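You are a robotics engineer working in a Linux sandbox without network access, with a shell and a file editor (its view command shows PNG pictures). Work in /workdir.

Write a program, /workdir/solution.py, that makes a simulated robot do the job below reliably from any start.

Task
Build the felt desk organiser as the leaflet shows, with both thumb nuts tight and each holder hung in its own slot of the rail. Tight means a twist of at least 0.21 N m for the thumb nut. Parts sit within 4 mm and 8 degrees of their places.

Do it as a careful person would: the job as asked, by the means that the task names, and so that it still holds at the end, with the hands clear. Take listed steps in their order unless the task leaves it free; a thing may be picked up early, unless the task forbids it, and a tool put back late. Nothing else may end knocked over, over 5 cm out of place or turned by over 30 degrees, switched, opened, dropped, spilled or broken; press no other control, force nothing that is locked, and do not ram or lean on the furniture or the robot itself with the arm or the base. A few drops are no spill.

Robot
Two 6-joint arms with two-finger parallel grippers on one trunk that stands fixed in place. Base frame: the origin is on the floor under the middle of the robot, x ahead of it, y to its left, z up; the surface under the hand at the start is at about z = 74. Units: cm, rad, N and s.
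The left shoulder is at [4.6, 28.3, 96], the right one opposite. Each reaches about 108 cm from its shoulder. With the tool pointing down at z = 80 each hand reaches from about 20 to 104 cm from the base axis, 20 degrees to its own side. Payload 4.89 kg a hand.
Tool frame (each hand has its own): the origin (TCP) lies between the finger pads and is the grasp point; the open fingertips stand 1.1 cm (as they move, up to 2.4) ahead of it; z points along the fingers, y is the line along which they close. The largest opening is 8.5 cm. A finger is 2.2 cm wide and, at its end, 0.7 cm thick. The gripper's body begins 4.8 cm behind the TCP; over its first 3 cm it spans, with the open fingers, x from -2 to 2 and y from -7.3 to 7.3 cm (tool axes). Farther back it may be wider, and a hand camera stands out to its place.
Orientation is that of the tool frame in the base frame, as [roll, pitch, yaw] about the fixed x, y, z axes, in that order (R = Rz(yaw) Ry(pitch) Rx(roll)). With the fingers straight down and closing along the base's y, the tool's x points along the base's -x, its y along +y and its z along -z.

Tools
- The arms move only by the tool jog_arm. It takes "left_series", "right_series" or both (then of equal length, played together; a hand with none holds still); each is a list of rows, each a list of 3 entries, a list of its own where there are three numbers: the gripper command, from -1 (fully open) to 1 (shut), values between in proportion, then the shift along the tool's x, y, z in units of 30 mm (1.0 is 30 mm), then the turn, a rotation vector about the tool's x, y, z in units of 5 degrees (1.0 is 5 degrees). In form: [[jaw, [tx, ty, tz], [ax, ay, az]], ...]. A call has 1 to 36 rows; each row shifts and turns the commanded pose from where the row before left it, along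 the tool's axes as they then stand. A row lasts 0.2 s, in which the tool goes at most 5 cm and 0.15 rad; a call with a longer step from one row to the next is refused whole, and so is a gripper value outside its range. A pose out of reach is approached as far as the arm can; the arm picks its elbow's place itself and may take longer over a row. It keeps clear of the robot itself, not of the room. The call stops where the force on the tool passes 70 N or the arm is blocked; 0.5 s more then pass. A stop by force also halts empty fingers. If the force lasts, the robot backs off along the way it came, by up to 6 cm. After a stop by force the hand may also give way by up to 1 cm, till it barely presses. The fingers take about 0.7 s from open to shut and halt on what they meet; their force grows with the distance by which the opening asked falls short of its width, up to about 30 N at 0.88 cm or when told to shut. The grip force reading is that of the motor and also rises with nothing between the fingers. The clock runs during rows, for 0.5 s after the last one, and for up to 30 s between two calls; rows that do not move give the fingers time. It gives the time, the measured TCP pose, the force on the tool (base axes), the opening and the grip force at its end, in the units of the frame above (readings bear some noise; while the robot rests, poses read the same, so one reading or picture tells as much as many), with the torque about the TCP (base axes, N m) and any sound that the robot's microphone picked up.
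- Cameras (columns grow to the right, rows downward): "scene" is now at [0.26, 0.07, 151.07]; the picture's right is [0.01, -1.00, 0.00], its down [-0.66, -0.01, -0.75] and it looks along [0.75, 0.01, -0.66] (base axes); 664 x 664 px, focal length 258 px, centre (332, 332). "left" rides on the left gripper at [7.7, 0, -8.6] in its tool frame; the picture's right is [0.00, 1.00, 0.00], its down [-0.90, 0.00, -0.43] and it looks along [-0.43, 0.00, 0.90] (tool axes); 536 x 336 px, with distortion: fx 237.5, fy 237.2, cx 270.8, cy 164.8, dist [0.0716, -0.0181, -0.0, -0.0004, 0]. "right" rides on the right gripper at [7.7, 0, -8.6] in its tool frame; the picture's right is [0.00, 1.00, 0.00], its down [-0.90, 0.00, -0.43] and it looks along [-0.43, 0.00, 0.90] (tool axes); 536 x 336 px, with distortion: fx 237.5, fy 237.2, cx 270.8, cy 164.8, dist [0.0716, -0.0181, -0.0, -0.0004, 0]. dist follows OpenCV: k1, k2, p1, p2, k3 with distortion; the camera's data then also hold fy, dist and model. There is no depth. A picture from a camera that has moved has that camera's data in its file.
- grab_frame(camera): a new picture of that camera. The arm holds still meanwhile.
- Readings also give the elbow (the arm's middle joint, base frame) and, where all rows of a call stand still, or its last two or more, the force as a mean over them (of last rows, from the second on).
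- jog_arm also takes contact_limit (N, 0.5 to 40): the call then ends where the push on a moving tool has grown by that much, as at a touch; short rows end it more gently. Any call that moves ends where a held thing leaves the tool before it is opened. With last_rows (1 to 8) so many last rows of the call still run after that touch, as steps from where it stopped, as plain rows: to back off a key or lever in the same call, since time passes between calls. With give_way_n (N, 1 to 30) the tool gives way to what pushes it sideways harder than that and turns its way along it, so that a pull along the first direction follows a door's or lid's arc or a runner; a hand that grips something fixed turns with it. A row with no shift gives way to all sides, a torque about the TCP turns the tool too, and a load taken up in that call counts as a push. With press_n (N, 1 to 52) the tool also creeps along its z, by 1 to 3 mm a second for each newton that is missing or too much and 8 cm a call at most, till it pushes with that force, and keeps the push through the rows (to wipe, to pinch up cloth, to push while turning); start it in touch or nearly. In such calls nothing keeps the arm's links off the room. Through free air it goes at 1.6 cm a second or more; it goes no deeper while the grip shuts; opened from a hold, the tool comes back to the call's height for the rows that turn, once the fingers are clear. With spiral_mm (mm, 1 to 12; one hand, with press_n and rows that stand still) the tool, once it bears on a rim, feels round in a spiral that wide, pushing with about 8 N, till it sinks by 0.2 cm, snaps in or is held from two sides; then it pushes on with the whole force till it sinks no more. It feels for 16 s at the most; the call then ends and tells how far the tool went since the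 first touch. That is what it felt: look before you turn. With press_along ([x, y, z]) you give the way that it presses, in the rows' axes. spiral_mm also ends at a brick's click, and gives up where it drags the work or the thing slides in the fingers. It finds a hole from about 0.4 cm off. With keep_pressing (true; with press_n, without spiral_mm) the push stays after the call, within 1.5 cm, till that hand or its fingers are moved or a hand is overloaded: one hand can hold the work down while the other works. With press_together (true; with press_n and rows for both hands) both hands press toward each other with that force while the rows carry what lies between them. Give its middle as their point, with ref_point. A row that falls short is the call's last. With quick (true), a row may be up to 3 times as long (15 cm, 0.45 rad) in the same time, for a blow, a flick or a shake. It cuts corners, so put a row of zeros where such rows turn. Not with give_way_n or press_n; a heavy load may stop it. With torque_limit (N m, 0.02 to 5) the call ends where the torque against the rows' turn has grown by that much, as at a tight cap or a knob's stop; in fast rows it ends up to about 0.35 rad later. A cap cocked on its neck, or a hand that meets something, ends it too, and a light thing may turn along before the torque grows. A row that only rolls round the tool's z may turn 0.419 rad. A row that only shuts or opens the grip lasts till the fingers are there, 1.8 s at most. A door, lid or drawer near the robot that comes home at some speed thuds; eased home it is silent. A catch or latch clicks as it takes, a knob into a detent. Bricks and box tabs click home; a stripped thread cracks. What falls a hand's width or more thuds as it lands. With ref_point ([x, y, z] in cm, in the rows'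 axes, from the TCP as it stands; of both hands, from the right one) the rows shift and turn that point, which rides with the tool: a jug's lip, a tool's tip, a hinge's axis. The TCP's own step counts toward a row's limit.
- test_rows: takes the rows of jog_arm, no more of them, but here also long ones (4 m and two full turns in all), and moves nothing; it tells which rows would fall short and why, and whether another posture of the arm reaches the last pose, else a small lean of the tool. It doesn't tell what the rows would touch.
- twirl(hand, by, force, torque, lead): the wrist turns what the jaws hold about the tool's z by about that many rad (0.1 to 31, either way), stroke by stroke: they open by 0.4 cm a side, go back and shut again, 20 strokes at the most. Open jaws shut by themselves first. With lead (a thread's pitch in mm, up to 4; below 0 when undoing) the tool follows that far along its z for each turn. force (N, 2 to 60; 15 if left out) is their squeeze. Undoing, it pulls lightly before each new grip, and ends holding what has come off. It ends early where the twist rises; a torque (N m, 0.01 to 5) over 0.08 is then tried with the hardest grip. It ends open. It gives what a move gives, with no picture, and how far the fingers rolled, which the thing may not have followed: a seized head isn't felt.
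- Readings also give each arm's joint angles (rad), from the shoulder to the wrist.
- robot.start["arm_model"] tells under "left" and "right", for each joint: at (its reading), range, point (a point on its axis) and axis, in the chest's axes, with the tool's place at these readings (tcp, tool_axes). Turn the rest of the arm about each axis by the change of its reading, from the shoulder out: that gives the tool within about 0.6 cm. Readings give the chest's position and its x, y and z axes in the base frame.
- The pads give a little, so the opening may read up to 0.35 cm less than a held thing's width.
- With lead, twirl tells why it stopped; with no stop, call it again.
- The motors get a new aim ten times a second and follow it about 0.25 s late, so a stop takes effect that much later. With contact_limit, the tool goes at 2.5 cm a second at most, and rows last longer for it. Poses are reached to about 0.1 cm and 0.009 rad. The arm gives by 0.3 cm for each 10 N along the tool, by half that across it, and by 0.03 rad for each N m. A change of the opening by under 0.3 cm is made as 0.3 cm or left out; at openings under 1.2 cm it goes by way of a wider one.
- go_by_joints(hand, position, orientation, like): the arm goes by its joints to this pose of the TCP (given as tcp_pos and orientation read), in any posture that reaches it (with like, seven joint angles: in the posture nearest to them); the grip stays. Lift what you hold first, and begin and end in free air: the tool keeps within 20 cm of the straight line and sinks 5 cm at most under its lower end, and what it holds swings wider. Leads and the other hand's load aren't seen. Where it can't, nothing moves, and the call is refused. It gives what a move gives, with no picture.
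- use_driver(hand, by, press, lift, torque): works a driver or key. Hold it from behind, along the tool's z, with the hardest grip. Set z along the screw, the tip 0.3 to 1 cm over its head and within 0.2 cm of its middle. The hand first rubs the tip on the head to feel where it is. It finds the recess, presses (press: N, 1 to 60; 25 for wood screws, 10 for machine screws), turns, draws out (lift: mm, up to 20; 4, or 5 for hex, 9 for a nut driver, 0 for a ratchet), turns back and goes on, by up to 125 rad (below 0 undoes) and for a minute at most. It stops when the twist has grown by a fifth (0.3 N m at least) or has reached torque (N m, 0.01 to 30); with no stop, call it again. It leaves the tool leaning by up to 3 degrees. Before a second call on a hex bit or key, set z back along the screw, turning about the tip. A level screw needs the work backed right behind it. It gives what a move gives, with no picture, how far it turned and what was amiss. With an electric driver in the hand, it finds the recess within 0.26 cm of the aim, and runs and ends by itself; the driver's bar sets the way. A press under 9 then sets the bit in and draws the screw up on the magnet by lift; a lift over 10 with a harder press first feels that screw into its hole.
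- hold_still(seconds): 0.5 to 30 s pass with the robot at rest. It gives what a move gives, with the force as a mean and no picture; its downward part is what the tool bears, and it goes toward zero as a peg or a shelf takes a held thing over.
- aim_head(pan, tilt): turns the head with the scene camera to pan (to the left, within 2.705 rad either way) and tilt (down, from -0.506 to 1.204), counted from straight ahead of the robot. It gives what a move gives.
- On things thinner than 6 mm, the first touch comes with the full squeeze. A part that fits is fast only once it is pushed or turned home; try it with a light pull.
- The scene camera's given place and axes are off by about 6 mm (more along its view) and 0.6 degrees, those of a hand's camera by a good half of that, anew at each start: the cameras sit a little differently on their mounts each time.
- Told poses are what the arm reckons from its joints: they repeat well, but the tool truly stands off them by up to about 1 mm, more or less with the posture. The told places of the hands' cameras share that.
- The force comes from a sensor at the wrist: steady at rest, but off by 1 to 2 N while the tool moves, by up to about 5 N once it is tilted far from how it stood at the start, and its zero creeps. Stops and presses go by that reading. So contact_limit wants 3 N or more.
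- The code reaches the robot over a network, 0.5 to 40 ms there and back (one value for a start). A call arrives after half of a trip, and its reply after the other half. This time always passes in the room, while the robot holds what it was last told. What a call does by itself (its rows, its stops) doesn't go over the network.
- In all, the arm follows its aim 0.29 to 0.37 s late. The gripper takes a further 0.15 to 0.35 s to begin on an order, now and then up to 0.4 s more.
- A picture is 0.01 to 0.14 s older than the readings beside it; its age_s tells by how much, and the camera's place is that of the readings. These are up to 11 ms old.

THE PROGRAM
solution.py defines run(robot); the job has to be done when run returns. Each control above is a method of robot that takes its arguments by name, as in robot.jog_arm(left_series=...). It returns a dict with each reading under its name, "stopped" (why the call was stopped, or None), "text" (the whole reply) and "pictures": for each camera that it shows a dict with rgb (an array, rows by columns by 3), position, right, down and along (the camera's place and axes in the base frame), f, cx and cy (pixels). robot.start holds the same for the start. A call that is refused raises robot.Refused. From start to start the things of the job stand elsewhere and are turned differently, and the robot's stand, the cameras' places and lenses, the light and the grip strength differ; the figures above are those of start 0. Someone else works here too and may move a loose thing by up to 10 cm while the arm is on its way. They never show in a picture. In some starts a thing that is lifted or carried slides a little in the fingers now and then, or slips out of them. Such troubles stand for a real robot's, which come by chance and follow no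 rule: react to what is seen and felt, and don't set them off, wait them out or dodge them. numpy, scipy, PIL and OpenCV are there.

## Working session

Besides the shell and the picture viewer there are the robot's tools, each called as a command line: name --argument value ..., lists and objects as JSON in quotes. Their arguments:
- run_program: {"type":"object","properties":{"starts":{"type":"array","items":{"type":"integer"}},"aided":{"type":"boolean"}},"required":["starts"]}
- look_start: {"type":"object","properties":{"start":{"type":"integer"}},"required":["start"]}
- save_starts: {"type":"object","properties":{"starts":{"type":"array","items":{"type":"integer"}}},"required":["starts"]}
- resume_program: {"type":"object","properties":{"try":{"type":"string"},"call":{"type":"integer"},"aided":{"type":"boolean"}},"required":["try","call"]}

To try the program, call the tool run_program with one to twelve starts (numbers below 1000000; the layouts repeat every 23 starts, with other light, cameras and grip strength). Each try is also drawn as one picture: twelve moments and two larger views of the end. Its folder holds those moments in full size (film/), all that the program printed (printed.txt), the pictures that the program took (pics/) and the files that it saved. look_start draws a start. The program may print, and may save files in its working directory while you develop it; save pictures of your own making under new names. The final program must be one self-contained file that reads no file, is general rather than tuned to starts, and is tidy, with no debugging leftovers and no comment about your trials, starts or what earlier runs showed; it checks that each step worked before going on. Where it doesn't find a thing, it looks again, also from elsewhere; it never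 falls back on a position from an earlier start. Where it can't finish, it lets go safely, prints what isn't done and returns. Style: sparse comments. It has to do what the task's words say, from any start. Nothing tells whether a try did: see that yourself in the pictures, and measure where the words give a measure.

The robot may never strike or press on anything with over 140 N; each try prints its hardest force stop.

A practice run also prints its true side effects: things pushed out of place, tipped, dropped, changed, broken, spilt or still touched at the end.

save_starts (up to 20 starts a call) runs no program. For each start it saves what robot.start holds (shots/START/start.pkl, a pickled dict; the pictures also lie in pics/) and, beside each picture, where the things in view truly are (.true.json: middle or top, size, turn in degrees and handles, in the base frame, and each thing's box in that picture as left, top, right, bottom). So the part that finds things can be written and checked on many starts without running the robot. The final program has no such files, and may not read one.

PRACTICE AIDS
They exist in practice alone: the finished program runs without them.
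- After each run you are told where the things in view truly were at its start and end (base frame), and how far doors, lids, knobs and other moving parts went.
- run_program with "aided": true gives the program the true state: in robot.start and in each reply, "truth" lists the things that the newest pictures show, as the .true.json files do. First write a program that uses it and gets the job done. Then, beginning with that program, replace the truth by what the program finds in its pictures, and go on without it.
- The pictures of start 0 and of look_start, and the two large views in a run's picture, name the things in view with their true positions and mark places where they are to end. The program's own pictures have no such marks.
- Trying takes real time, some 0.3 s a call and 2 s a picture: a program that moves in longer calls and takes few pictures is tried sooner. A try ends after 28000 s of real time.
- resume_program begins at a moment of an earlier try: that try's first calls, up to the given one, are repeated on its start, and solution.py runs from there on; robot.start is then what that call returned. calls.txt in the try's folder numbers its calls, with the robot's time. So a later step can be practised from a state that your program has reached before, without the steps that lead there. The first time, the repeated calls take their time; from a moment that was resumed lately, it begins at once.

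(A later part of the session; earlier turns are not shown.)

```bash
cd /workdir; cat dev/src/c_vision.py
```

```text
# Seeing

HUES = {"red": (2, 14), "orange": (-50, 15), "yellow": (-87, 11), "green": (-147, 14), "teal": (174, 6),
        "blue": (155, 7)}
GREYS = {"dark": (0.0, -0.25), "white": (0.1, 0.35), "metal": (-0.4, -0.1)}
CELL, CORNER, CELLS = 0.5, np.array([54.0, -72.0, TABLE + 0.1]), np.array([132, 268, 40])
RESTING = np.array([1.0, 1.0, 0.001, 1e-4, 1e-4, 0.2])
FREE = np.array([1.0, 1.0, 1.0, 0.2, 0.2, 0.2])
SHAKE = np.array([0.06, 0.06, 0.06, 0.0015, 0.0015, 0.0015])
SURE = 0.55
MOUNT = np.array([0.3, 0.3, 0.4, 0.007, 0.007, 0.007])


def ramp(value, zero, one):
    return np.clip((value - zero) / (one - zero), 0, 1)


def sample(image, u, v, how=cv2.INTER_LINEAR):
    return cv2.remap(image, np.float32(u), np.float32(v), how)


class Camera:
    """What has been learnt about a hand camera: its error of mounting and the colour it gives the table."""

    def __init__(self):
        self.error = np.zeros(6)
        self.wood = np.array([110.0, 95.0, 80.0])


class Shot:
    def __init__(self, picture, camera, arms):
        u, _, vt = np.linalg.svd(np.array([picture[k] for k in ("right", "down", "along")], float).T)
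        self.told = pose(picture["position"], u @ vt)
        self.camera, self.arms, self.shake = camera, arms, np.zeros(6)
        self.image = np.float32(picture["rgb"])
        self.focal = np.float32([picture["f"], picture.get("fy", picture["f"])])
        self.centre = np.float32([picture["cx"], picture["cy"]])
        self.lens = [float(k) for k in picture.get("dist", [0] * 5)]
        self.size = np.array(self.image.shape[1::-1])
        self.cache = {}
        self.settle()
        table = np.c_[np.mgrid[64:102:1.5, -56:30:1.5].reshape(2, -1).T, np.full(26 * 58, TABLE)]
        uv, ok = self.project(table)
        ok &= ~arms.hide(table, self.eye)
        seen = self.image[uv[ok, 1].astype(int), uv[ok, 0].astype(int)] + 4
        tone = np.log(seen[:, 0] / seen[:, 2])
        seen = seen[abs(tone - np.log(camera.wood[0] / camera.wood[2])) < 0.22]
        if len(seen) > 60:
            light = np.percentile(seen[:, 1], 55)
            camera.wood = light * np.median(seen / seen[:, 1:2], 0)
        self.wood = camera.wood

    def settle(self):
        error = self.camera.error + self.shake
        T = self.told @ pose(error[:3], rot(error[3:]))
        self.R, self.eye = T[:3, :3], T[:3, 3]

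    def project(self, points, border=2):
        c = (points - self.eye.astype(points.dtype)) @ self.R.astype(points.dtype)
        depth = np.maximum(c[..., 2], 0.5)
        x, y = c[..., 0] / depth, c[..., 1] / depth
        r = np.minimum(x * x + y * y, 2.5)
        k1, k2, p1, p2, k3 = self.lens
        g = 1 + r * (k1 + r * (k2 + r * k3))
        u = (x * g + 2 * p1 * x * y + p2 * (r + 2 * x * x)) * self.focal[0] + self.centre[0]
        v = (y * g + p1 * (r + 2 * y * y) + 2 * p2 * x * y) * self.focal[1] + self.centre[1]
        ok = (depth > 3) & (u > border) & (v > border) & (u < self.size[0] - border) & (v < self.size[1] - border)
        return np.stack([u, v], -1), ok

    def tint(self, colour):
        """For each pixel, how well it goes with a colour."""
        if colour not in self.cache:
            level = np.log((cv2.GaussianBlur(self.image, (0, 0), 0.7) + 4) / np.float32(self.wood))
            a, b, light = level[..., 0] - level[..., 1], level[..., 2] - level[..., 1], level.mean(2)
            if colour in HUES:
                hue, width = HUES[colour]
                off = abs((np.degrees(np.arctan2(b, a)) - hue + 180) % 360 - 180)
                fit = ramp(off, width + 6, width) * ramp(np.hypot(a, b), 0.28, 0.48)
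            elif colour in GREYS:
                fit = ramp(np.hypot(a + 0.15, b - 0.18), 0.16, 0.09) * ramp(light, *GREYS[colour])
            else:
                fit = ramp(np.hypot(a, b), 0.13, 0.07)
            self.cache[colour] = np.uint8(255 * fit + 0.5)
        return self.cache[colour] / np.float32(255)

    def rays(self):
        uv = np.mgrid[1.5:self.size[1]:4, 1.5:self.size[0]:4][::-1].transpose(1, 2, 0)
        flat = (uv - self.centre) / self.focal
        flat /= 1 + self.lens[0] * 0.7 * dot(flat, flat)[..., None]
        return unit(np.dstack([flat, np.ones(flat.shape[:2])])) @ self.R.T

    def unblocked(self):
        """For each pixel, whether it looks past the robot's arms."""
        if "unblocked" not in self.cache:
            rays = self.rays()
            clear = ~self.arms.hide(self.eye + 45 * rays.reshape(-1, 3), self.eye, 0.05)
            self.cache["unblocked"] = cv2.resize(np.float32(clear).reshape(rays.shape[:2]), tuple(self.size))
        return self.cache["unblocked"]

    def unexplained(self, table, known):
        """For each pixel, whether it looks at the table's top rather than past it or at a known solid."""
        rays = self.rays()
        cell = (self.eye + rays * (TABLE - self.eye[2]) / np.minimum(rays[..., 2:], -0.01) - CORNER) / CELL
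        mask = cv2.resize(sample(np.float32(table), cell[..., 1], cell[..., 0]), tuple(self.size))
        for uv in self.project(known.corners())[0]:
            cv2.fillConvexPoly(mask, cv2.convexHull(np.int32(uv.round().clip(-9999, 9999))), 0.0)
        return mask


class Sighting:
    """A thing's edge samples that a shot can see, and the picture's edges within a span of pixels across each."""

    def __init__(self, shot, edges, colour, own, others, span):
        tangent = edges[:, 3:6]
        across = np.cross(tangent, unit(edges[:, :3] - shot.eye))
        points = edges[:, :3] + edges[:, 6:] * unit(across)
        uv, ok = shot.project(points, 6)
        ok &= dot(across, across) > 0.08
        for solids, grow in ((own, -0.04), (others, 0.08), (shot.arms, 0.08)):
            if ok.any():
                ok[ok] = ~solids.hide(points[ok], shot.eye, grow)
        self.shot, self.points, self.uv = shot, points[ok], uv[ok]
        if len(self.points) >= 4:
            slope = (shot.project(self.points[:, None] + 0.01 * EYE)[0] - self.uv[:, None]) / 0.01
            self.along = unit((tangent[ok][:, None] @ slope)[:, 0])
            self.normal = self.along[:, ::-1] * (-1, 1)
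            self.slope = (slope @ self.normal[..., None])[..., 0]
            self.scan(colour, span)

    def scan(self, colour, span):
        steps = np.arange(-span - 1, span + 1.01, 0.5)
        at = self.uv[:, None] + steps[:, None] * self.normal[:, None]
        profile = sum(sample(self.shot.image, *(at + k * self.along[:, None]).transpose(2, 0, 1), cv2.INTER_CUBIC)
                      for k in (-1.4, 0, 1.4)) / 3
        change = profile[:, 2:] - profile[:, :-2]
        change = np.sqrt(dot(change, change) * 100 / (profile[:, 1:-1].mean(2).clip(0) + 15))
        a, b, c, steps = change[:, :-2], change[:, 1:-1], change[:, 2:], steps[2:-2]
        power = b
        if colour in HUES:
            sides = (at[:, 2:-2] + k * self.normal[:, None] for k in (-2, 2))
            tint = self.shot.tint(colour)
            near, far = (sample(tint, *side.transpose(2, 0, 1)) for side in sides)
            power = b * (0.2 + 0.6 * np.maximum(near, far) + 1.2 * abs(near - far))
        self.peaks = np.where((b >= a) & (b > c) & (power > 4), power, 0)
        best = np.arange(len(b)), (np.sqrt(self.peaks) * np.exp(-0.5 * (steps / (0.6 * span)) ** 2)).argmax(1)
        self.strength = self.peaks[best]
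        shift = 0.25 * (a - c)[best] / np.minimum((a - 2 * b + c)[best], -1e-6)
        self.offset = np.where(self.strength > 0, steps[best[1]] + shift, 0)

    def marks(self):
        return np.exp(-(self.offset / 0.9) ** 2) * ramp(self.strength, 3, 11)

    def trust(self):
        """Weights for the samples: errors along one edge go together, and edges side by side get mixed up."""
        across, along = (abs(self.uv @ way.T - dot(self.uv, way)).T for way in (self.normal, self.along))
        parallel = abs(self.normal @ self.normal.T) > 0.98
        mixed = parallel & (along < 6) & (across > 0.35) & (across < 2.6)
        fellows = (parallel & (across < 0.35 + 0.01 * along)).sum(1)
        return np.where(mixed.any(1), 0.5, 1.0) * 8 / (fellows + 9)

    def motion(self, pivot):
        """How many pixels each sample goes across its edge for a shift, and for a turn about a pivot."""
        return np.c_[self.slope, np.cross(self.points - pivot, self.slope)]


def sightings(thing, shots, others, span):
    edges, own = thing.edges(), thing.solids()
    found = (Sighting(shot, edges, thing.shape.colour, own, others, span) for shot in shots)
    return [sighting for sighting in found if len(sighting.points) >= 4]


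def adjust(things, doubts, shots, others, spans, shake=False, calibrate=False, careful=False):
    """Fits the poses of things to the edges in the shots, and if asked the cameras' poses with them."""
    cameras = list({id(s.camera): s.camera for s in shots}.values()) if calibrate else []
    shaken = shots if shake else []
    doubts = list(doubts) + [SHAKE] * len(shaken) + [MOUNT] * len(cameras)
    stiff = block_diag(*(np.diag(d ** -2.0) if d.ndim == 1 else inv(d) for d in doubts))
    moved = np.zeros((len(things), 6))
    for span in spans:
        rows, offsets, weights = [np.zeros((0, len(stiff)))], [[]], [[]]
        for i, thing in enumerate(things):
            for seen in sightings(thing, shots, others + solids_of(things[:i] + things[i + 1:]), span):
                row = np.zeros((len(seen.points), len(stiff) // 6, 6))
                row[:, i] = seen.motion(thing.centre())
                view = -seen.motion(seen.shot.eye) @ block_diag(seen.shot.R, seen.shot.R)
                if shake:
                    row[:, len(things) + shots.index(seen.shot)] = view
                if calibrate:
                    row[:, len(things) + len(shaken) + cameras.index(seen.shot.camera)] = view
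                rows.append(row.reshape(len(row), -1))
                offsets.append(seen.offset)
                weights.append(np.minimum(seen.strength / 25, 1) * (0.25 * seen.trust() if careful else 1))
        J, offset, weight = np.vstack(rows), np.concatenate(offsets), np.concatenate(weights)
        so_far = np.concatenate([moved.ravel()] + [s.shake for s in shaken] + [c.error for c in cameras])
        step = np.zeros(len(stiff))
        for loose in (0.6, 0.3, 0.25, 0.25):
            w = weight / (1 + ((offset - J @ step) / (loose * span)) ** 2)
            step = np.linalg.solve(J.T @ (J * w[:, None]) + stiff, J.T @ (w * offset) - stiff @ so_far)
        steps = iter(step.reshape(-1, 6))
        moved += step[:moved.size].reshape(-1, 6)
        for thing in things:
            thing.move(nudged(thing.T, next(steps), thing.centre()))
        for shot in shaken:
            shot.shake = shot.shake + next(steps)
        for camera in cameras:
            camera.error = camera.error + next(steps)
        for shot in shaken or shots * calibrate:
            shot.settle()


def support(thing, shots, others):
    """The share of the visible edge samples that the shots bear out, and how many are visible."""
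    marks = np.concatenate([[]] + [seen.marks() for seen in sightings(thing, shots, others, 1.5)])
    return marks.sum() / (len(marks) + 5), len(marks)


def evidence(thing, shots, others):
    """How much the shots speak for a pose, edge by edge, and the share of its edges that they bear out."""
    found = [(seen.marks(), seen.trust()) for seen in sightings(thing, shots, others, 1.5)]
    marks, weights = np.hstack([np.zeros((2, 0))] + found)
    return weights @ (marks - 0.3), weights @ marks / (weights.sum() + 2)


def surprise(steps):
    return 2 * np.log1p(2 * dot(steps, steps))


def candidates(thing, spread, shots, others, count=4, span=36):
    """Steps from the believed pose, in units of the spread, that lay many samples on edges."""
    found = sightings(thing, shots, others, span)
    if not found:
        return []
    J = np.vstack([seen.motion(thing.centre()) for seen in found]) @ spread
    weights = np.concatenate([seen.trust() for seen in found])
    marks = np.float32(ramp(np.vstack([seen.peaks for seen in found]), 3, 11))
    steps = RNG.standard_t(3, (2000, 6)) * (RNG.random((2000, 6)) < 0.6) * 1.5
    for blur, size in ((5, 0.6), (3.5, 0.4), (2.5, 0.2), (1.6, 0.1), (1.3, 0)):
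        spreadout = np.minimum(cv2.GaussianBlur(marks, (31, 1), blur) * 2.5 * blur, 1)
        spreadout -= 0.5 * cv2.blur(spreadout, (41, 1))
        index = np.clip(2 * (steps @ J.T + span) + 0.5, 0, 4 * span).astype(int)
        value = spreadout[np.arange(len(J)), index] @ weights - surprise(steps)
        steps = steps[np.argsort(0.6 * ranks(steps.round() @ 9.0 ** np.arange(6), value) - value)[:100]]
        if size:
            kicks = RNG.standard_t(3, (900, 6)) * (RNG.random((900, 6)) < 0.4) * size
            steps = np.vstack([steps, np.tile(steps, (9, 1)) + kicks])
    chosen = []
    for step in steps:
        if all(abs(J @ (step - other)).max() > 3 for other in chosen):
            chosen.append(step)
    return chosen[:count]


def track(thing, spread, shots, others):
    """The likeliest pose near the believed one as (evidence, support, pose). A column of spread is a likely error."""
    options = []
    for start in [np.zeros(6)] + candidates(thing, spread, shots, others):
        trial = thing.copy_at(nudged(thing.T, spread @ start, thing.centre()))
        spans = (3, 2, 2) if start.any() else (5, 3, 2, 2)
        adjust([trial], [spread @ spread.T], shots, others, spans, careful=True)
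        step = np.linalg.solve(spread, np.r_[trial.centre() - thing.centre(), rotvec(trial.T @ inv(thing.T))])
        weight, share = evidence(trial, shots, others)
        options.append((weight - surprise(step), share, trial.T))
    return max(options, key=lambda option: option[0])


def skin(shape, R, count=90):
    """Points that show the shape's colour when it is turned by R, and points just beside it that do not."""
    rng, solids = np.random.default_rng(1), shape.solids
    half = solids.size[:, :3] + 0.75 * solids.size[:, 3:]
    faces = half.prod(1)[:, None] / half
    area = (faces * (1 if shape.colour in HUES else abs(R[2]) + 1e-4)).ravel()
    box, axis = np.divmod(rng.choice(len(area), 12 * count, p=area / area.sum()), 3)
    spot = rng.uniform(-1, 1, (len(box), 3))
    spot[np.arange(len(box)), axis] = rng.choice((-1, 1), len(box)) if shape.colour in HUES else np.sign(R[2, axis])
    points = solids.T[box, :3, 3] + spot * np.maximum(half[box] - 0.1, 0)
    beside = points + np.c_[unit(rng.normal(size=(len(box), 2))) * 1.3, np.zeros(len(box))] @ R
    level, level_beside = points @ R[:2].T, beside @ R[:2].T
    clear = norm(level_beside[:, None] - level[:400], axis=2).min(1) > 0.8
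    return points[:count], np.resize(beside[clear], (count // 2, 3))


def colour_match(thing, shots, others):
    points = carry(thing.T, skin(thing.shape, thing.T[:3, :3])[0])
    marks = [[]]
    for shot in shots:
        uv, ok = shot.project(points)
        ok &= ~(others + shot.arms).hide(points, shot.eye, 0.1)
        marks.append(shot.tint(thing.shape.colour)[uv[ok, 1].round().astype(int), uv[ok, 0].round().astype(int)])
    marks = np.concatenate(marks)
    return marks.sum() / (len(marks) + 1)


def colour_covered(thing, shots):
    """How much of the colour around the thing lies within its outline."""
    inside, total = 0.0, 1.0
    for shot in shots:
        uv, ok = shot.project(thing.solids().corners())
        if ok.any():
            low = np.maximum(uv.min((0, 1)) - 7, 0).astype(int)
            high = np.minimum(uv.max((0, 1)) + 8, shot.size).astype(int)
            tint = shot.tint(thing.shape.colour)[low[1]:high[1], low[0]:high[0]] > 0.7
            outline = np.zeros(tint.shape, np.uint8)
            for corners in np.int32(((uv - low) * 16).clip(-99999, 99999)):
                cv2.fillConvexPoly(outline, cv2.convexHull(corners), 1, shift=4)
            inside, total = inside + (tint * outline).sum(), total + tint.sum()
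    return inside / total


class Space:
    """A grid over the table that tells how far the shots agree on a colour at each place."""

    def __init__(self, shots, table=None):
        self.shots = shots
        self.points = np.indices(CELLS, np.float32).reshape(3, -1).T * np.float32(CELL) + np.float32(CORNER)
        self.maps = np.empty((len(shots), CELLS[0], CELLS[1] * CELLS[2], 2), np.int16)
        self.project()
        self.table = self.table_top() if table is None else table

    def project(self):
        for shot, maps in zip(self.shots, self.maps):
            for sheet, uv in zip(self.points.reshape(CELLS[0], -1, 3), maps):
                uv[:] = shot.project(sheet)[0].clip(-9, 999).round()
        self.seen = self.gather(shot.unblocked() for shot in self.shots) + 0.4

    def gather(self, images):
        return sum(cv2.remap(image, uv, None, cv2.INTER_NEAREST) for image, uv in zip(images, self.maps)).ravel()

    def ground(self, colour):
        return (self.gather(s.tint(colour) * s.unblocked() for s in self.shots) / self.seen).reshape(CELLS)[..., 0]

    def table_top(self):
        wood = cv2.morphologyEx(np.uint8(self.ground("wood") > 0.6), cv2.MORPH_OPEN, np.ones((3, 3)))
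        _, labels, stats, _ = cv2.connectedComponentsWithStats(wood)
        wood = np.uint8(labels == 1 + stats[1:, cv2.CC_STAT_AREA].argmax())
        box = cv2.boxPoints(cv2.minAreaRect(cv2.findNonZero(wood)))
        return cv2.fillConvexPoly(0 * wood, np.int32(box.round()), 1)

    def leaflets(self):
        """The poses of the leaflets, each from the long line where its foot meets the table."""
        white, found = cv2.morphologyEx(self.ground("metal"), cv2.MORPH_CLOSE, np.ones((3, 3))), []
        x, y = np.mgrid[-50:51, -50:51] * CELL
        yaws, responses = np.radians(np.arange(-36, 37, 2)), []
        for yaw in yaws:
            behind, along = x * np.cos(yaw) + y * np.sin(yaw), abs(y * np.cos(yaw) - x * np.sin(yaw))
            kernel = 2.0 * ((behind > 0) & (behind < 4) & (along < 21)) - ((abs(behind) < 4) & (along < 24))
            responses.append(cv2.filter2D(white, -1, np.float32(kernel), borderType=cv2.BORDER_REPLICATE))
        responses = np.array(responses) * self.table * (CORNER[0] + CELL * np.arange(CELLS[0]) > 90)[:, None]
        while responses.max() > 220:
            turn, *cell = np.unravel_index(responses.argmax(), responses.shape)
            foot = np.r_[CORNER[:2] + CELL * np.array(cell), TABLE]
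            found.append(pose(foot, rot((yaws[turn] - np.pi / 2) * Z) @ about(X, -27)))
            responses[..., max(0, cell[1] - 76):cell[1] + 76] = 0
        return found

    def agreement(self, colour, things):
        alike = solids_of(t for t in things if t.shape is LEAFLET or colour in GREYS and t.shape.colour in GREYS)
        share = self.gather(s.tint(colour) * s.unblocked() * (0.5 + 0.5 * s.unexplained(self.table, alike))
                            for s in self.shots) / self.seen
        cells = np.flatnonzero(share > 0.2)
        share[cells[solids_of(things).contain(self.points[cells])]] = 0.2
        return (share.reshape(CELLS) ** 2 * self.table[..., None]).ravel()

    def propose(self, shape, things, count, leaning=False):
        """Likely poses of a shape, found by letting many guesses climb the colour's agreement."""
        share = self.agreement(shape.colour, things)
        if share.max() < 0.1:
            return []
        cells = np.flatnonzero(share > 0.3 * share.max())
        crowd = cv2.blur(np.float32(share.reshape(CELLS) ** 2).sum(2), (15, 15)).ravel()
        chance = share[cells] ** 2 / np.sqrt(crowd[cells // CELLS[2]] + 0.02)
        rests = shape.rests
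        if leaning:
            rests = pose(R=Rotation.random(60, random_state=RNG).as_matrix())
            rests[:30, :3, :3] = rot(RNG.normal(size=(30, 3)) * 0.25) @ RNG.choice(shape.rests, 30)[:, :3, :3]
        skins = np.float32([np.vstack(skin(shape, T[:3, :3], 60)) for T in rests])
        weights = np.r_[np.full(60, 1 / 60), np.full(30, -0.8 / 30)]
        strides = np.int32([CELLS[1] * CELLS[2], CELLS[2], 1])

        def score(T, kind):
            index = np.int32((carry(np.float32(T), skins[kind]) - np.float32(CORNER)) / CELL + 0.5)
            return share[np.clip(index, 0, np.int32(CELLS - 1), out=index) @ strides] @ weights

        def grounded(T, raised):
            low = shape.solids.at(T).lowest() - TABLE
            T[:, 2, 3] += np.clip(low, 0, np.where(raised, 19 if leaning else 2.2, 0)) - low
            return T

        n = 12000
        kind, raised = RNG.integers(len(rests), size=n), RNG.random(n) < (0.7 if leaning else 0.35)
        T = pose(R=about(Z, RNG.uniform(0, 360, n))) @ rests[kind]
        anchor = carry(T, skins[kind, RNG.integers(60, size=n)][:, None])[:, 0]
        T[:, :3, 3] += self.points[RNG.choice(cells, n, p=chance / chance.sum())] - anchor
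        T = grounded(T, raised)
        value = score(T, kind)
        swing = np.array([1, 1, 0.6, leaning / shape.radius, leaning / shape.radius, 1 / shape.radius])
        for keep, rounds, size in ((900, 14, 1.2), (300, 20, 0.7), (160, 30, 0.3)):
            region = place(T, shape.middle)[:, :2] // 12 @ (1, 50)
            crowding = ranks(2 * kind + raised, value) + 2 * ranks(region, value)
            chosen = np.argsort(crowding * 0.4 / keep - value)[:keep]
            T, kind, raised, value = T[chosen], kind[chosen], raised[chosen], value[chosen]
            for _ in range(rounds):
                step = RNG.normal(size=(keep, 6)) * swing * size * (RNG.random((keep, 6)) < 0.6)
                step[:, :2] += T[:, :2, 0] * RNG.normal(size=(keep, 1)) * size * shape.radius / 12
                trial = grounded(nudged(T, step, place(T, shape.middle)), raised)
                trial_value = score(trial, kind)
                better = trial_value > value
                T[better], value[better] = trial[better], trial_value[better]
        found, values = [], []
        for i in np.argsort(-value):
            if value[i] > 0.3 * value.max() and is_new(shape, T[i], found, 1.0, 25):
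                values.append(value[i] - 0.04 * sum(apart(T[i], U, shape.middle)[0] < 6 for U in found))
                found.append(T[i])
        return [found[i] for i in np.argsort(values)[::-1][:count]]


def ranks(groups, value):
    """Each value's place within its group, from the top."""
    order = np.lexsort((-value, groups))
    rank = np.empty(len(order))
    rank[order] = np.arange(len(order)) - np.searchsorted(groups[order], groups[order])
    return rank


def is_new(shape, T, known, distance, angle):
    if not known:
        return True
    off, turn = apart((T @ shape.twins)[:, None], np.array(known), shape.middle)
    return not ((off < distance) & (turn < angle)).any()


def levelled(shape, T):
    """The nearest pose in which the shape lies level, and how many degrees that is away."""
    ups = (shape.twins[:, None, :3, :3] @ shape.rests[:, 2, :3, None]).reshape(-1, 3)
    up = T[:3, :3] @ ups[np.argmax(ups @ T[2, :3])]
    angle = np.arccos(min(up[2], 1))
    return nudged(T, np.r_[0, 0, 0, unit(np.cross(up, Z)) * angle], place(T, shape.middle)), np.degrees(angle)


def at_height(shape, T, height):
    return pose((TABLE + height - shape.solids.at(T).lowest()) * Z) @ T


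def doubt_of(thing):
    """How freely a fit may move the thing: if it lies level it stays level, and on the table it stays there."""
    T, angle = levelled(thing.shape, thing.T)
    if angle > 0.7:
        return FREE
    raised = thing.lowest() > TABLE + 0.25
    thing.move(T if raised else at_height(thing.shape, T, 0))
    return RESTING + [0, 0, 0.5 * raised, 0, 0, 0]


def merit(thing, shots, others):
    if others.contain(carry(thing.T, thing.shape.filling)).mean() > 0.3 or thing.lowest() < TABLE - 0.5:
        return 0.0
    share, count = support(thing, shots, others)
    value = share * count / (count + 15) * (0.4 + 0.6 * ramp(colour_match(thing, shots, others), 0.1, 0.7))
    if thing.shape.colour in HUES:
        value *= 0.5 + 0.5 * colour_covered(thing, shots) ** 4
    upright = (thing.T @ thing.shape.twins)[:, 2, 2].max() > 0.9
    return value if upright else 0.92 * value


def best_shots(thing, shots, count=6):
    """The shots that show most of the thing from nearest."""
    points = carry(thing.T, thing.shape.edges[::8, :3])

    def worth(shot):
        uv, ok = shot.project(points)
        return shot.unblocked()[uv[ok, 1].astype(int), uv[ok, 0].astype(int)].sum() / norm(shot.eye - thing.centre())

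    return shots if len(shots) <= count else sorted(shots, key=worth)[-count:]


def best_fit(shape, guesses, shots, others, doubt=None, spans=(5, 3, 2)):
    """Each guess fitted to the edges, as (merit, pose) with the best first."""
    results = []
    for T in guesses:
        trial = Thing("", shape, T)
        useful = best_shots(trial, shots)
        adjust([trial], [doubt_of(trial) if doubt is None else doubt], useful, others, spans)
        results.append((merit(trial, useful, others), trial.T))
    return sorted(results, key=lambda r: -r[0])


def lookalikes(shape, T):
    """The poses that fill nearly the same space as T."""
    extent = np.ptp(shape.corners, axis=0)
    turns = [R for R in Rotation.create_group("O").as_matrix().round()
             if abs(abs(R) @ extent - extent).max() < 1.45]
    found = [T]
    for other in T @ shape.turned(turns):
        if is_new(shape, other, found, 9, 20):
            found.append(other)
    return found + [T @ pose(X * d) for d in (-1.4, -0.7, 0.7, 1.4) if shape.radius > 12]


def jiggled(shape, T, size, leaning=False):
    swing = np.array([1, 1, leaning, leaning / shape.radius, leaning / shape.radius, 1 / max(shape.radius, 3)])
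    return nudged(T, RNG.normal(size=6) * swing * size, place(T, shape.middle))


def polish(shape, guesses, shots, others, leaning=False):
    """The best of the guesses and of its lookalikes, with its merit."""
    doubt = FREE if leaning else None
    results = best_fit(shape, guesses, shots, others, doubt)
    for attempt in range(4):
        best = results[0][1]
        guesses = lookalikes(shape, best)
        if not leaning:
            height = shape.solids.at(best).lowest() - TABLE
            level = [T for T, angle in (levelled(shape, T) for T in guesses) if angle < 30]
            guesses = [at_height(shape, T, h) for T in level for h in ((0, height) if height > 0.25 else (0,))]
            guesses += [pose(d * Z) @ best for d in (-0.5, 0.5, 1) if height + d > 0.3]
        if attempt:
            guesses = [jiggled(shape, T, 0.3, leaning) for T in guesses * (1 + 8 // len(guesses))]
        results = sorted(results + best_fit(shape, guesses, shots, others, doubt), key=lambda r: -r[0])
        if results[0][0] > SURE and not is_new(shape, results[0][1], [best], 0.25, 5):
            break
    on_table = [r for r in results if shape.solids.at(r[1]).lowest() < TABLE + 0.25 and r[0] > 0.95 * results[0][0]]
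    return (on_table or results)[0]


def search(shape, space, things, leaning=False):
    """The best pose for a shape anywhere in the space, among other things, with its merit."""
    guesses = space.propose(shape, things, 14, leaning)
    return polish(shape, guesses, space.shots, solids_of(things), leaning) if guesses else (0.0, None)
```

```bash
cd /workdir; cat dev/z_debug.py dev/fake.py dev/fall.sh dev/rec.py; ls dev dev/real tools runs | head -150
```

```text
# ---- development only ----
import re, pickle, traceback, time, builtins
RESUME = None
LIMIT = 1500
LOG = open("log.txt", "w") if __name__ != "sol" else None
TN={'organiser base':('base',(0,-1.85,9.05)),'wide felt panel':('wide panel',(0,0,3.6)),'narrow felt panel':('narrow panel',(0,0,2.5)),'slotted rail':('rail',(0,-.38,1.2)),'top bar':('top bar',(0,0,.5)),
 'pen cup':('pen cup',(0,-1.7,3.75)),'clip dish':('clip dish',(0,-1.6,1.6)),'marker pocket':('marker pocket',(0,-1.02,2.75)),'cable hook':('cable hook',(0,-1.3,2.5)),'grooved post':('post',(.4,0,7.65)),'thumb nut':('nut',(0,0,.8))}
def r_(v, n=2): return np.round(np.asarray(v, float), n).tolist()
class Proxy:
    def __init__(s, robot): s.r, s.n, s.start, s.Refused, s.truth, s.clock = robot, 0, robot.start, robot.Refused, None, 0
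    def __getattr__(s, name):
        def call(**k):
            if s.n > LIMIT: raise RuntimeError("call limit")
            o = getattr(s.r, name)(**k)
            if name == "test_rows":
                s.n += 1
                if "fall short" in o["text"]: LOG.write(f"  {s.n} TEST " + re.sub(r"(\d+, )+", "..", o["text"])[:200] + "\n")
                return o
            s.text = o["text"]; s.n += 1; s.clock = o.get("clock", s.clock)
            if name == "grab_frame": s.truth = o.get("truth"); return o
            who = [f.name for f in traceback.extract_stack()[:-1] if f.name not in ("jog", "call", "persist", "build", "run", "w", "advance", "mount", "<module>", "glide", "_run_code")][-2:]
            hs = [h for h in ("left", "right") if h + "_series" in k or k.get("hand") == h or name == "hold_still" and o[h + "_opening"] < 8]
            LOG.write(f"  {s.n} t{s.clock:.0f} {'/'.join(who)} " + " ".join(f"{h[0]} p{r_(o[h+'_tcp_pos'])} F{r_(o[h+'_ft_force'],1)} M{r_(o[h+'_moment'])} w{o[h+'_opening']}" for h in hs)
                      + (f" STOP {o['stopped']}" if o["stopped"] else "") + (f" HEARD {o['heard']}" if o.get("heard") else "") + "\n"); LOG.flush()
            if name == "twirl": LOG.write("TWIRL " + " | ".join(l for l in o["text"].split("\n") if not l.startswith(("left_", "right_", "chest", "head"))) + "\n")
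            return o
        return call
def log(*a):
    LOG.write(f"# {PROXY.n} " + " ".join(map(str, a)) + "\n"); LOG.flush()
def print(*a):
    log("PRINT", *a); builtins.print(PROXY.n, *a)
def vs_truth(part):
    out = ""
    key = part.name.split()[-1] if part.shape in (POST, NUT) else part.name
    c = [(t, place(part.T, TN[t["name"]][1]) - t["centre"]) for t in PROXY.truth or [] if TN.get(t["name"], [0])[0] == key]
    if c:
        t, e = min(c, key=lambda x: norm(x[1]))
        out = f" err{r_(e)} yaw{np.degrees(np.arctan2(part.T[1,0],part.T[0,0])):.1f}/{t['yaw']} tilt{np.degrees(np.arccos(min(1,part.T[2,2]))):.1f}/{t['tilt']}"
    return out
def overlay(shots, things, others, centre, name, size):
    ims = []
    for shot in shots[-6:]:
        half = int(np.clip(size * 237 / norm(shot.eye - centre), 40, 170)); sc = 200 / half
        o = shot.project(np.array([centre], float))[0][0].round() - half
        im = cv2.warpAffine((255 * (shot.image / 255) ** .7).astype("uint8"), np.array([[sc, 0, -o[0] * sc], [0, sc, -o[1] * sc]], float), (400, 400), flags=cv2.INTER_CUBIC)
        for t in things:
            for f in sightings(t, [shot], others + solids_of([x for x in things if x is not t]), 1.5):
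                for q, off, g in zip((f.uv - o) * sc, f.offset, f.strength):
                    cv2.circle(im, (int(q[0] * 16), int(q[1] * 16)), 16, (0, 255, 0) if g > 6 and abs(off) < .8 else (255, 0, 255), -1, cv2.LINE_AA, 4)
        ims.append(im[::-1, ::-1] if shot.R[2, 1] > 0 else im)
    if ims: cv2.imwrite(f"ov_{PROXY.n:04d}_{name.replace(' ', '_')}.jpg", np.hstack(ims)[:, :, ::-1])
def state(s):
    return dict(n=PROXY.n, parts={n: (p.T, p.lost) for n, p in s.parts.items()}, mounted=[p.name for p in s.base.mounted], table=s.table, bare=None if s.bare is None else s.bare.astype("f2"), site=s.site, tight=[p.name for p in s.tight],
                fixtures=[(t.name, t.T, [tuple(np.c_[t.shape.corners.min(0), t.shape.corners.max(0)].ravel())]) for t in s.fixtures],
                arms=[(a.camera.error, a.camera.wood, a.asked, a.part and a.part.name, a.hold, a.span, a.T, a.width) for a in s.arms])
def record(s, kind, part, shots, **more):
    for h in shots:
        if not hasattr(h, "png"): h.png = cv2.imencode(".png", h.image.astype("uint8"))[1]
    pickle.dump(dict(state(s), part=part.name, truth=PROXY.truth, shots=[(h.told, h.png, h.focal, h.centre, h.lens, h.camera is s.right.camera, h.wood, h.arms.T, h.arms.size) for h in shots], **more), open(f"{kind}_{PROXY.n:04d}.pkl", "wb"))
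SEEN, _track = [], track
def track(*a):
    r = _track(*a); SEEN.append(r[1]); return r
class Debug(Builder):
    def is_caught(s, arm):
        r = super().is_caught(arm); log("caught", r, r_(s.offset(arm.part)[0])); return r
    def refit(s, part, shots, with_base=False, doubt=None):
        T0, B0 = part.T, s.base.T
        record(s, "refit", part, shots, with_base=with_base, doubt=doubt)
        SEEN.clear()
        v = super().refit(part, shots, with_base, doubt)
        extra = f" base moved {r_(s.base.T[:3,3]-B0[:3,3])} {apart(B0,s.base.T)[1]:.2f}deg{vs_truth(s.base)} off {r_(s.offset(part)[0])} {s.offset(part)[1]:.1f}" if with_base else ""
        log(f"refit {part.name} n{len(shots)} seen {r_(SEEN)} moved {r_(part.centre()-place(T0,part.shape.middle))} {apart(T0,part.T)[1]:.1f}deg{vs_truth(part)}{extra}")
        overlay(shots, [part] + [s.base] * with_base, s.others(part, *[s.base] * with_base), part.centre(), part.name, part.shape.radius + 3)
        return v
    def jog(s, paths, **k):
        r = super().jog(paths, **k)
        if r == "it fell short":
            for a, p in paths.items(): log("SHORT", a.name, r_(p[-1][:3, 3]), r_(a.T[:3, 3]), r_(a.posture(p[-1])[:2]), "")
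        return r
    def confirm(s, part, leaning=False):
        T0 = part.T
        ok = super().confirm(part, leaning)
        record(s, "confirm", part, part.shots[:8], leaning=leaning, T0=T0)
        log(f"confirm {part.name} {ok:.2f} leaning {leaning} at {r_(part.centre(),1)} merit {merit(part, part.shots[:2], s.others(part)):.2f}{vs_truth(part)}")
        overlay(part.shots[:2], [part], s.others(part), part.centre(), "c_" + part.name, part.shape.radius + 3)
        return ok
    def advance(s, plan):
        if plan.step:
            arm, g, act, _ = plan.step; T = plan.part.T @ plan.grasps.T[g]
            log(f"plan {plan.part.name} {arm.name} {act} cost {plan.cost:.1f} tool z{r_(T[:3,2])} x{r_(T[:3,0])} at {r_(plan.grasps.T[g][:3,3],1)}")
        return super().advance(plan)
    def survey(s):
        if RESUME:
            st = pickle.load(open(RESUME, "rb")); PROXY.n = 0
            for n, (T, lost) in st["parts"].items(): s.parts[n].T, s.parts[n].lost = T, lost
            s.base.mounted = [s.parts[n] for n in st["mounted"]]; s.tight = {s.parts[n] for n in st.get("tight", ["first nut", "second nut"])}
            s.fixtures = [Thing(n, {"leaflet": LEAFLET, "peg holder": PEG_HOLDER, "slotted holder": SLOTTED_HOLDER}.get(n) or fixture_shape(b), T) for n, T, b in st["fixtures"]]
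            s.table, s.bare, s.site = st["table"], st["bare"], st["site"]
            for a, (e, w, asked, part, hold, span, *_) in zip(s.arms, st["arms"]):
                a.camera.error, a.camera.wood, a.asked, a.part, a.hold, a.span = e, w, asked, s.parts.get(part), hold, span
            return
        super().survey()
        log("survey", [(t.name, r_(t.centre(), 0)) for t in s.fixtures], [r_(a.camera.error, 3) for a in s.arms])
        for p in s.parts.values(): log(f"  {p.name} {r_(p.centre(),1)} merit {merit(p, p.shots, s.others(p)):.2f}{vs_truth(p)}")
    def prepare(s):
        return True if s.base.mounted else super().prepare()
    def persist(s, step, *needed):
        def w():
            pickle.dump(state(s), open(f"st_{PROXY.n:04d}.pkl", "wb"))
            return step()
        return super().persist(w, *needed)
_Builder, _run = Builder, run
def run(robot):
    global PROXY, Builder
    PROXY, Builder = Proxy(robot), Debug
    t0, c0 = time.time(), time.process_time()
    try: _run(PROXY)
    except Exception: log(traceback.format_exc()); builtins.print(traceback.format_exc()[-900:])
    builtins.print(f"calls {PROXY.n} clock {PROXY.clock:.0f} wall {time.time()-t0:.0f} cpu {time.process_time()-c0:.0f} MB {__import__('resource').getrusage(0).ru_maxrss//1024}")
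"""kinematic fake robot; vision replaced by truth"""
from data import *
import sol, traceback
class Refused(Exception): pass
class Fake:
    Refused=Refused
    def __init__(s,k):
        s.start=pickle.load(open(f'/workdir/shots/{k%23}/start.pkl','rb')); s.o=dict(s.start,stopped=None); s.calls=0; s.t=0; s.pics=0; s.b=None; s.worst=9
        s.T={n:pose(s.o[n+'_tcp_pos'],Rotation.from_euler('xyz',s.o[n+'_orientation']).as_matrix()) for n in('left','right')}
    def jog_arm(s,left_series=None,right_series=None,**k):
        s.calls+=1
        for n,rows in(('left',left_series),('right',right_series)):
            if not rows: continue
            assert len(rows)<=36
            arm=getattr(s.b,n); path=[]
            for j,t,a in rows:
                assert -1<=j<=1 and norm(t)*3<=5.0 and norm(a)*np.radians(5)<=.15,(j,t,a)
                s.T[n]=s.T[n]@pose(np.array(t)*3,rot(np.radians(a)*5)); path.append(s.T[n])
            st,ro,ok=arm.posture(np.array(path))
            if st.max()>81.3 or abs(ro).max()>3.04: print('   !!unreachable',n,st.max().round(1),abs(ro).max().round(2),[f.name for f in traceback.extract_stack()[-6:-2]])
            w=(1-j)*4.25
            s.o[n+'_opening']=w if w>=s.o[n+'_opening'] and not arm.part else max(w,s.stop(arm,w))
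            s.o[n+'_tcp_pos']=s.T[n][:3,3]; s.o[n+'_orientation']=Rotation.from_matrix(s.T[n][:3,:3]).as_euler('xyz')
        s.t+=.2*len(left_series or right_series)+.5
        s.o['stopped']=None; return dict(s.o)
    def stop(s,arm,w):
        if arm.part: return arm.span
        f=[f.name for f in traceback.extract_stack()]
        return (.56 if w==0 and 'drag' in f else s.b.want if 'take' in f and w<s.b.want else 0)
    def twirl(s,hand,**k): s.o[hand+'_opening']=3.6; return dict(s.o,text='',stopped='torque')
    def test_rows(s,**k): return {'text':'every row is in reach'}
    def hold_still(s,**k): s.t+=1; return dict(s.o)
class FB(Builder):
    def __init__(s,r,k):
        r.b=s; s.k=k; super().__init__(r); s.steps=[]
    def shoot(s,arm): s.robot.pics+=1; return None
    def refit(s,part,shots,wb=False,doubt=None):
        if wb and doubt is not None: part.T=s.seat(part)
        return True
    def watch(s,arm,part,n,*a):
        r=super().watch(arm,part,n,*a)
        if len(r)<=n: s.steps.append(f'VIEWS{len(r)-1}/{n}')
        return r
    def is_caught(s,arm): return True
    def inspect(s,*a): s.robot.pics+=1
    def take(s,arm,part,grasp,width): s.want=width; return super().take(arm,part,grasp,width)
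    def set_down(s,arm,T):
        part=arm.part; super().set_down(arm,T)
    def verify(s,part): part.T=s.seat(part); s.robot.pics+=2
    def advance(s,plan):
        if plan.step: 
            arm,g,act,wh=plan.step; T=(plan.part.T@plan.grasps.T[g])
            s.steps.append(f'{plan.part.name.split()[-1]}:{arm.name[0]}{"" if act=="mount" else act.split()[0].upper()}{plan.cost:.1f}')
        return super().advance(plan)
    def drag(s,site):
        s.steps.append(f'DRAG{s.base.T[:2,3].round().tolist()}->{site[:2,3].round().tolist()},{apart(site,s.base.T)[1]:.0f}'); super().drag(site)
    def survey(s):
        s.fixtures=[Thing('unseen',UNSEEN,pose())]
        n=len(s.overview()); 
        if n<12: print('  only',n,'views')
        tr=truth(s.k)
        if s.k==3: tr['rail']=nudged(tr['rail'],np.array([0,0,.5,0,.035,0]),tr['rail'][:3,3])
        for n,p in s.parts.items(): p.T=tr[n]; p.lost=False
        s.fixtures=[Thing('leaflet',LEAFLET,pose((max(107,s.base.T[0,3]+9),s.base.T[1,3],74),about(Z,-90)@about(X,-27)))]
        s.table=np.zeros(CELLS[:2],np.uint8); x0=min(p.centre()[0] for p in s.parts.values())-4
        s.table[int((x0-54)*2):,:int((s.parts['wide panel'].centre()[1]+8+72)*2)]=1
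        class Sp:
            seen=np.full(CELLS,5)
            def ground(q,c): return np.ones(CELLS[:2])
        s.note_fixtures(Sp())
        if os.path.exists(f'/workdir/dev/real/{s.k}.pkl'):
            st=pickle.load(open(f'/workdir/dev/real/{s.k}.pkl','rb')); s.table,s.bare=st['table'],st['bare']
            s.fixtures=[Thing(n,{"leaflet":LEAFLET,"peg holder":PEG_HOLDER,"slotted holder":SLOTTED_HOLDER}.get(n) or fixture_shape(b),T) for n,T,b in st['fixtures']]
            if s.k==3: s.parts['rail'].T=st['parts']['rail']
if __name__=='__main__':
  for k in map(int,sys.argv[1:]):
    t0=time.time(); r=Fake(k); b=FB(r,k)
    sol.print=lambda *a:(print('  ',*a) if 'in place' not in str(a[0]) and a[0]!='' else None)
    try: b.build(); ok="ok" if len(b.base.mounted)==12 else "FAIL"
    except Trouble as e: ok='FAIL '+str(e)
    print(k,ok,' '.join(b.steps),f'| calls {r.calls} t {r.t:.0f} pics {r.pics} cpu {time.time()-t0:.0f}',flush=True)
cd /workdir/dev; export OMP_NUM_THREADS=1 OPENBLAS_NUM_THREADS=1
(timeout 560 python fake.py 0 1 2 3 4 5 6 7 8 9 10 11 > f1.txt 2>&1 &  timeout 560 python fake.py 12 13 14 15 16 17 18 19 20 21 22 > f2.txt 2>&1; wait); cat f1.txt f2.txt | uniq | sed 's/panel/pan/g; s/pocket/poc/g; s/\.0//g; s/, /,/g; s/|.*//' | cut -c1-330
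from data import *
import sol
START=pickle.load(open('/workdir/shots/0/start.pkl','rb'))
def load(path):
    st=pickle.load(open(path if path[0]=='/' else '/workdir/runs/'+path,'rb'))
    class R: start=START
    s=Builder(R)
    for n,(T,lost) in st['parts'].items(): s.parts[n].T,s.parts[n].lost=T,lost
    s.base.mounted=[s.parts[n] for n in st['mounted']]
    s.fixtures=[Thing(n,{"leaflet":LEAFLET,"peg holder":PEG_HOLDER,"slotted holder":SLOTTED_HOLDER}.get(n) or fixture_shape(b),T) for n,T,b in st['fixtures']]
    s.table,s.bare,s.site=st['table'],st['bare'],st['site']
    for a,(e,w,asked,part,hold,span,T,width,*_) in zip(s.arms,st['arms']):
        a.camera.error,a.camera.wood,a.asked,a.part,a.hold,a.span,a.T,a.aim,a.width=e,w,asked,s.parts.get(part),hold,span,T,T,width
    for a in s.arms:
        if a.part: a.grip(a.part,inv(a.hold),a.span)
    shots=[]
    for told,png,focal,centre,lens,right,wood,aT,aS in st.get('shots',[]):
        pic=dict(right=told[:3,0],down=told[:3,1],along=told[:3,2],position=told[:3,3],rgb=cv2.imdecode(png,1),f=focal[0],fy=focal[1],cx=centre[0],cy=centre[1],dist=lens)
        h=Shot(pic,s.arms[right].camera,Solids(aT,aS)); h.wood=wood; shots.append(h)
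    return s,s.parts.get(st.get('part')),shots,st
def true_of(part,truth):
    key=part.name.split()[-1] if part.shape in(POST,NUT) else part.name
    c=[(t,place(part.T,TN[t['name']][1])-t['centre']) for t in truth or [] if TN.get(t['name'],[0])[0]==key]
    return min(c,key=lambda x:norm(x[1])) if c else (None,np.full(3,np.nan))
def zoom(shot,things,others,centre,size,px=500,dots=True):
    half=float(np.clip(size*237/norm(shot.eye-centre),15,200)); sc=px/2/half
    o=shot.project(np.array([centre],float))[0][0].round()-half
    im=cv2.warpAffine((255*(shot.image/255)**.7).astype('uint8'),np.array([[sc,0,-o[0]*sc],[0,sc,-o[1]*sc]],float),(px,px),flags=cv2.INTER_CUBIC)
    for t in things if dots else []:
        for f in sightings(t,[shot],others+solids_of([x for x in things if x is not t]),1.5):
            for q,off,g in zip((f.uv-o)*sc,f.offset,f.strength):
                cv2.circle(im,(int(q[0]*16),int(q[1]*16)),20,(0,255,0) if g>6 and abs(off)<.8 else (255,0,255),-1,cv2.LINE_AA,4)
    return im[::-1,::-1] if shot.R[2,1]>0 else im
def show(ims,cols): grid(ims,cols,'/workdir/view/a.png')
def ortho(h,T,o,u,v,ru,rv,sc=45,gamma=.8):
    a,b=np.meshgrid(ru[0]+np.arange(int((ru[1]-ru[0])*sc))/sc,rv[1]-np.arange(int((rv[1]-rv[0])*sc))/sc)
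    P=carry(T,(np.array(o)+a[...,None]*u+b[...,None]*v).reshape(-1,3)); uv=h.project(P)[0].reshape(a.shape+(2,))
    im=sample(h.image,uv[...,0],uv[...,1],cv2.INTER_CUBIC).clip(0,255); im=(255*(im/255)**gamma).astype('uint8').copy()
    for x in range(int(np.ceil(ru[0])),int(ru[1])+1):
        for y in range(int(np.ceil(rv[0])),int(rv[1])+1): cv2.circle(im,(int((x-ru[0])*sc),int((rv[1]-y)*sc)),1+(y==0 or x%5==0),(0,255,255),-1)
    return im
dev:
ba.py
build.sh
col.py
data.py
dbg.sh
dv.py
ed.py
expl.py
f1.txt
f2.txt
fake.py
fall.sh
kin.py
lib0.py
m1.py
m2.py
meas.py
mem.py
probe.py
probe2.py
probe3.py
real
real.py
rec.py
reg.py
sol.py
src
st.py
survey_old.py
t2.py
t3.py
t4.py
t5.py
t6.py
t7.py
t8.py
ts.py
tsurvey.py
v.py
why.py
x_bar.py
x_close.py
x_probe.py
x_sag.py
x_sag2.py
z_debug.py

dev/real:
10.pkl
11.pkl
12.pkl
17.pkl
21.pkl
3.pkl
5.pkl
7.pkl
9.pkl

runs:
003_start0
004_start0
005_start0
006_start0
006_start1
006_start13
006_start14
006_start16
006_start18
006_start2
006_start20
006_start22
006_start4
006_start6
006_start8
007_start1
007_start10
007_start11
007_start12
007_start17
007_start18
007_start21
007_start3
007_start5
007_start7
008_start0
009_start0
010_start0
011_start0
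012_start0
013_start0
014_start0
015_start1
015_start4
015_start5
016_start0
017_start0
018_start4
019_start4
020_start0
021_start23
021_start24
021_start26
021_start28
021_start32
021_start35
022_start32
023_start7
024_start30
024_start33
024_start34
024_start38
024_start44
024_start49
025_start38
026_start38
027_start38
028_start38
029_start47
029_start48
029_start52
029_start54
029_start59
029_start60
029_start62
029_start63
030_start38
031_start38

tools:
crop.py
lg.sh
lst.py
mont.py
ov.py
sag.py
tr.py
```

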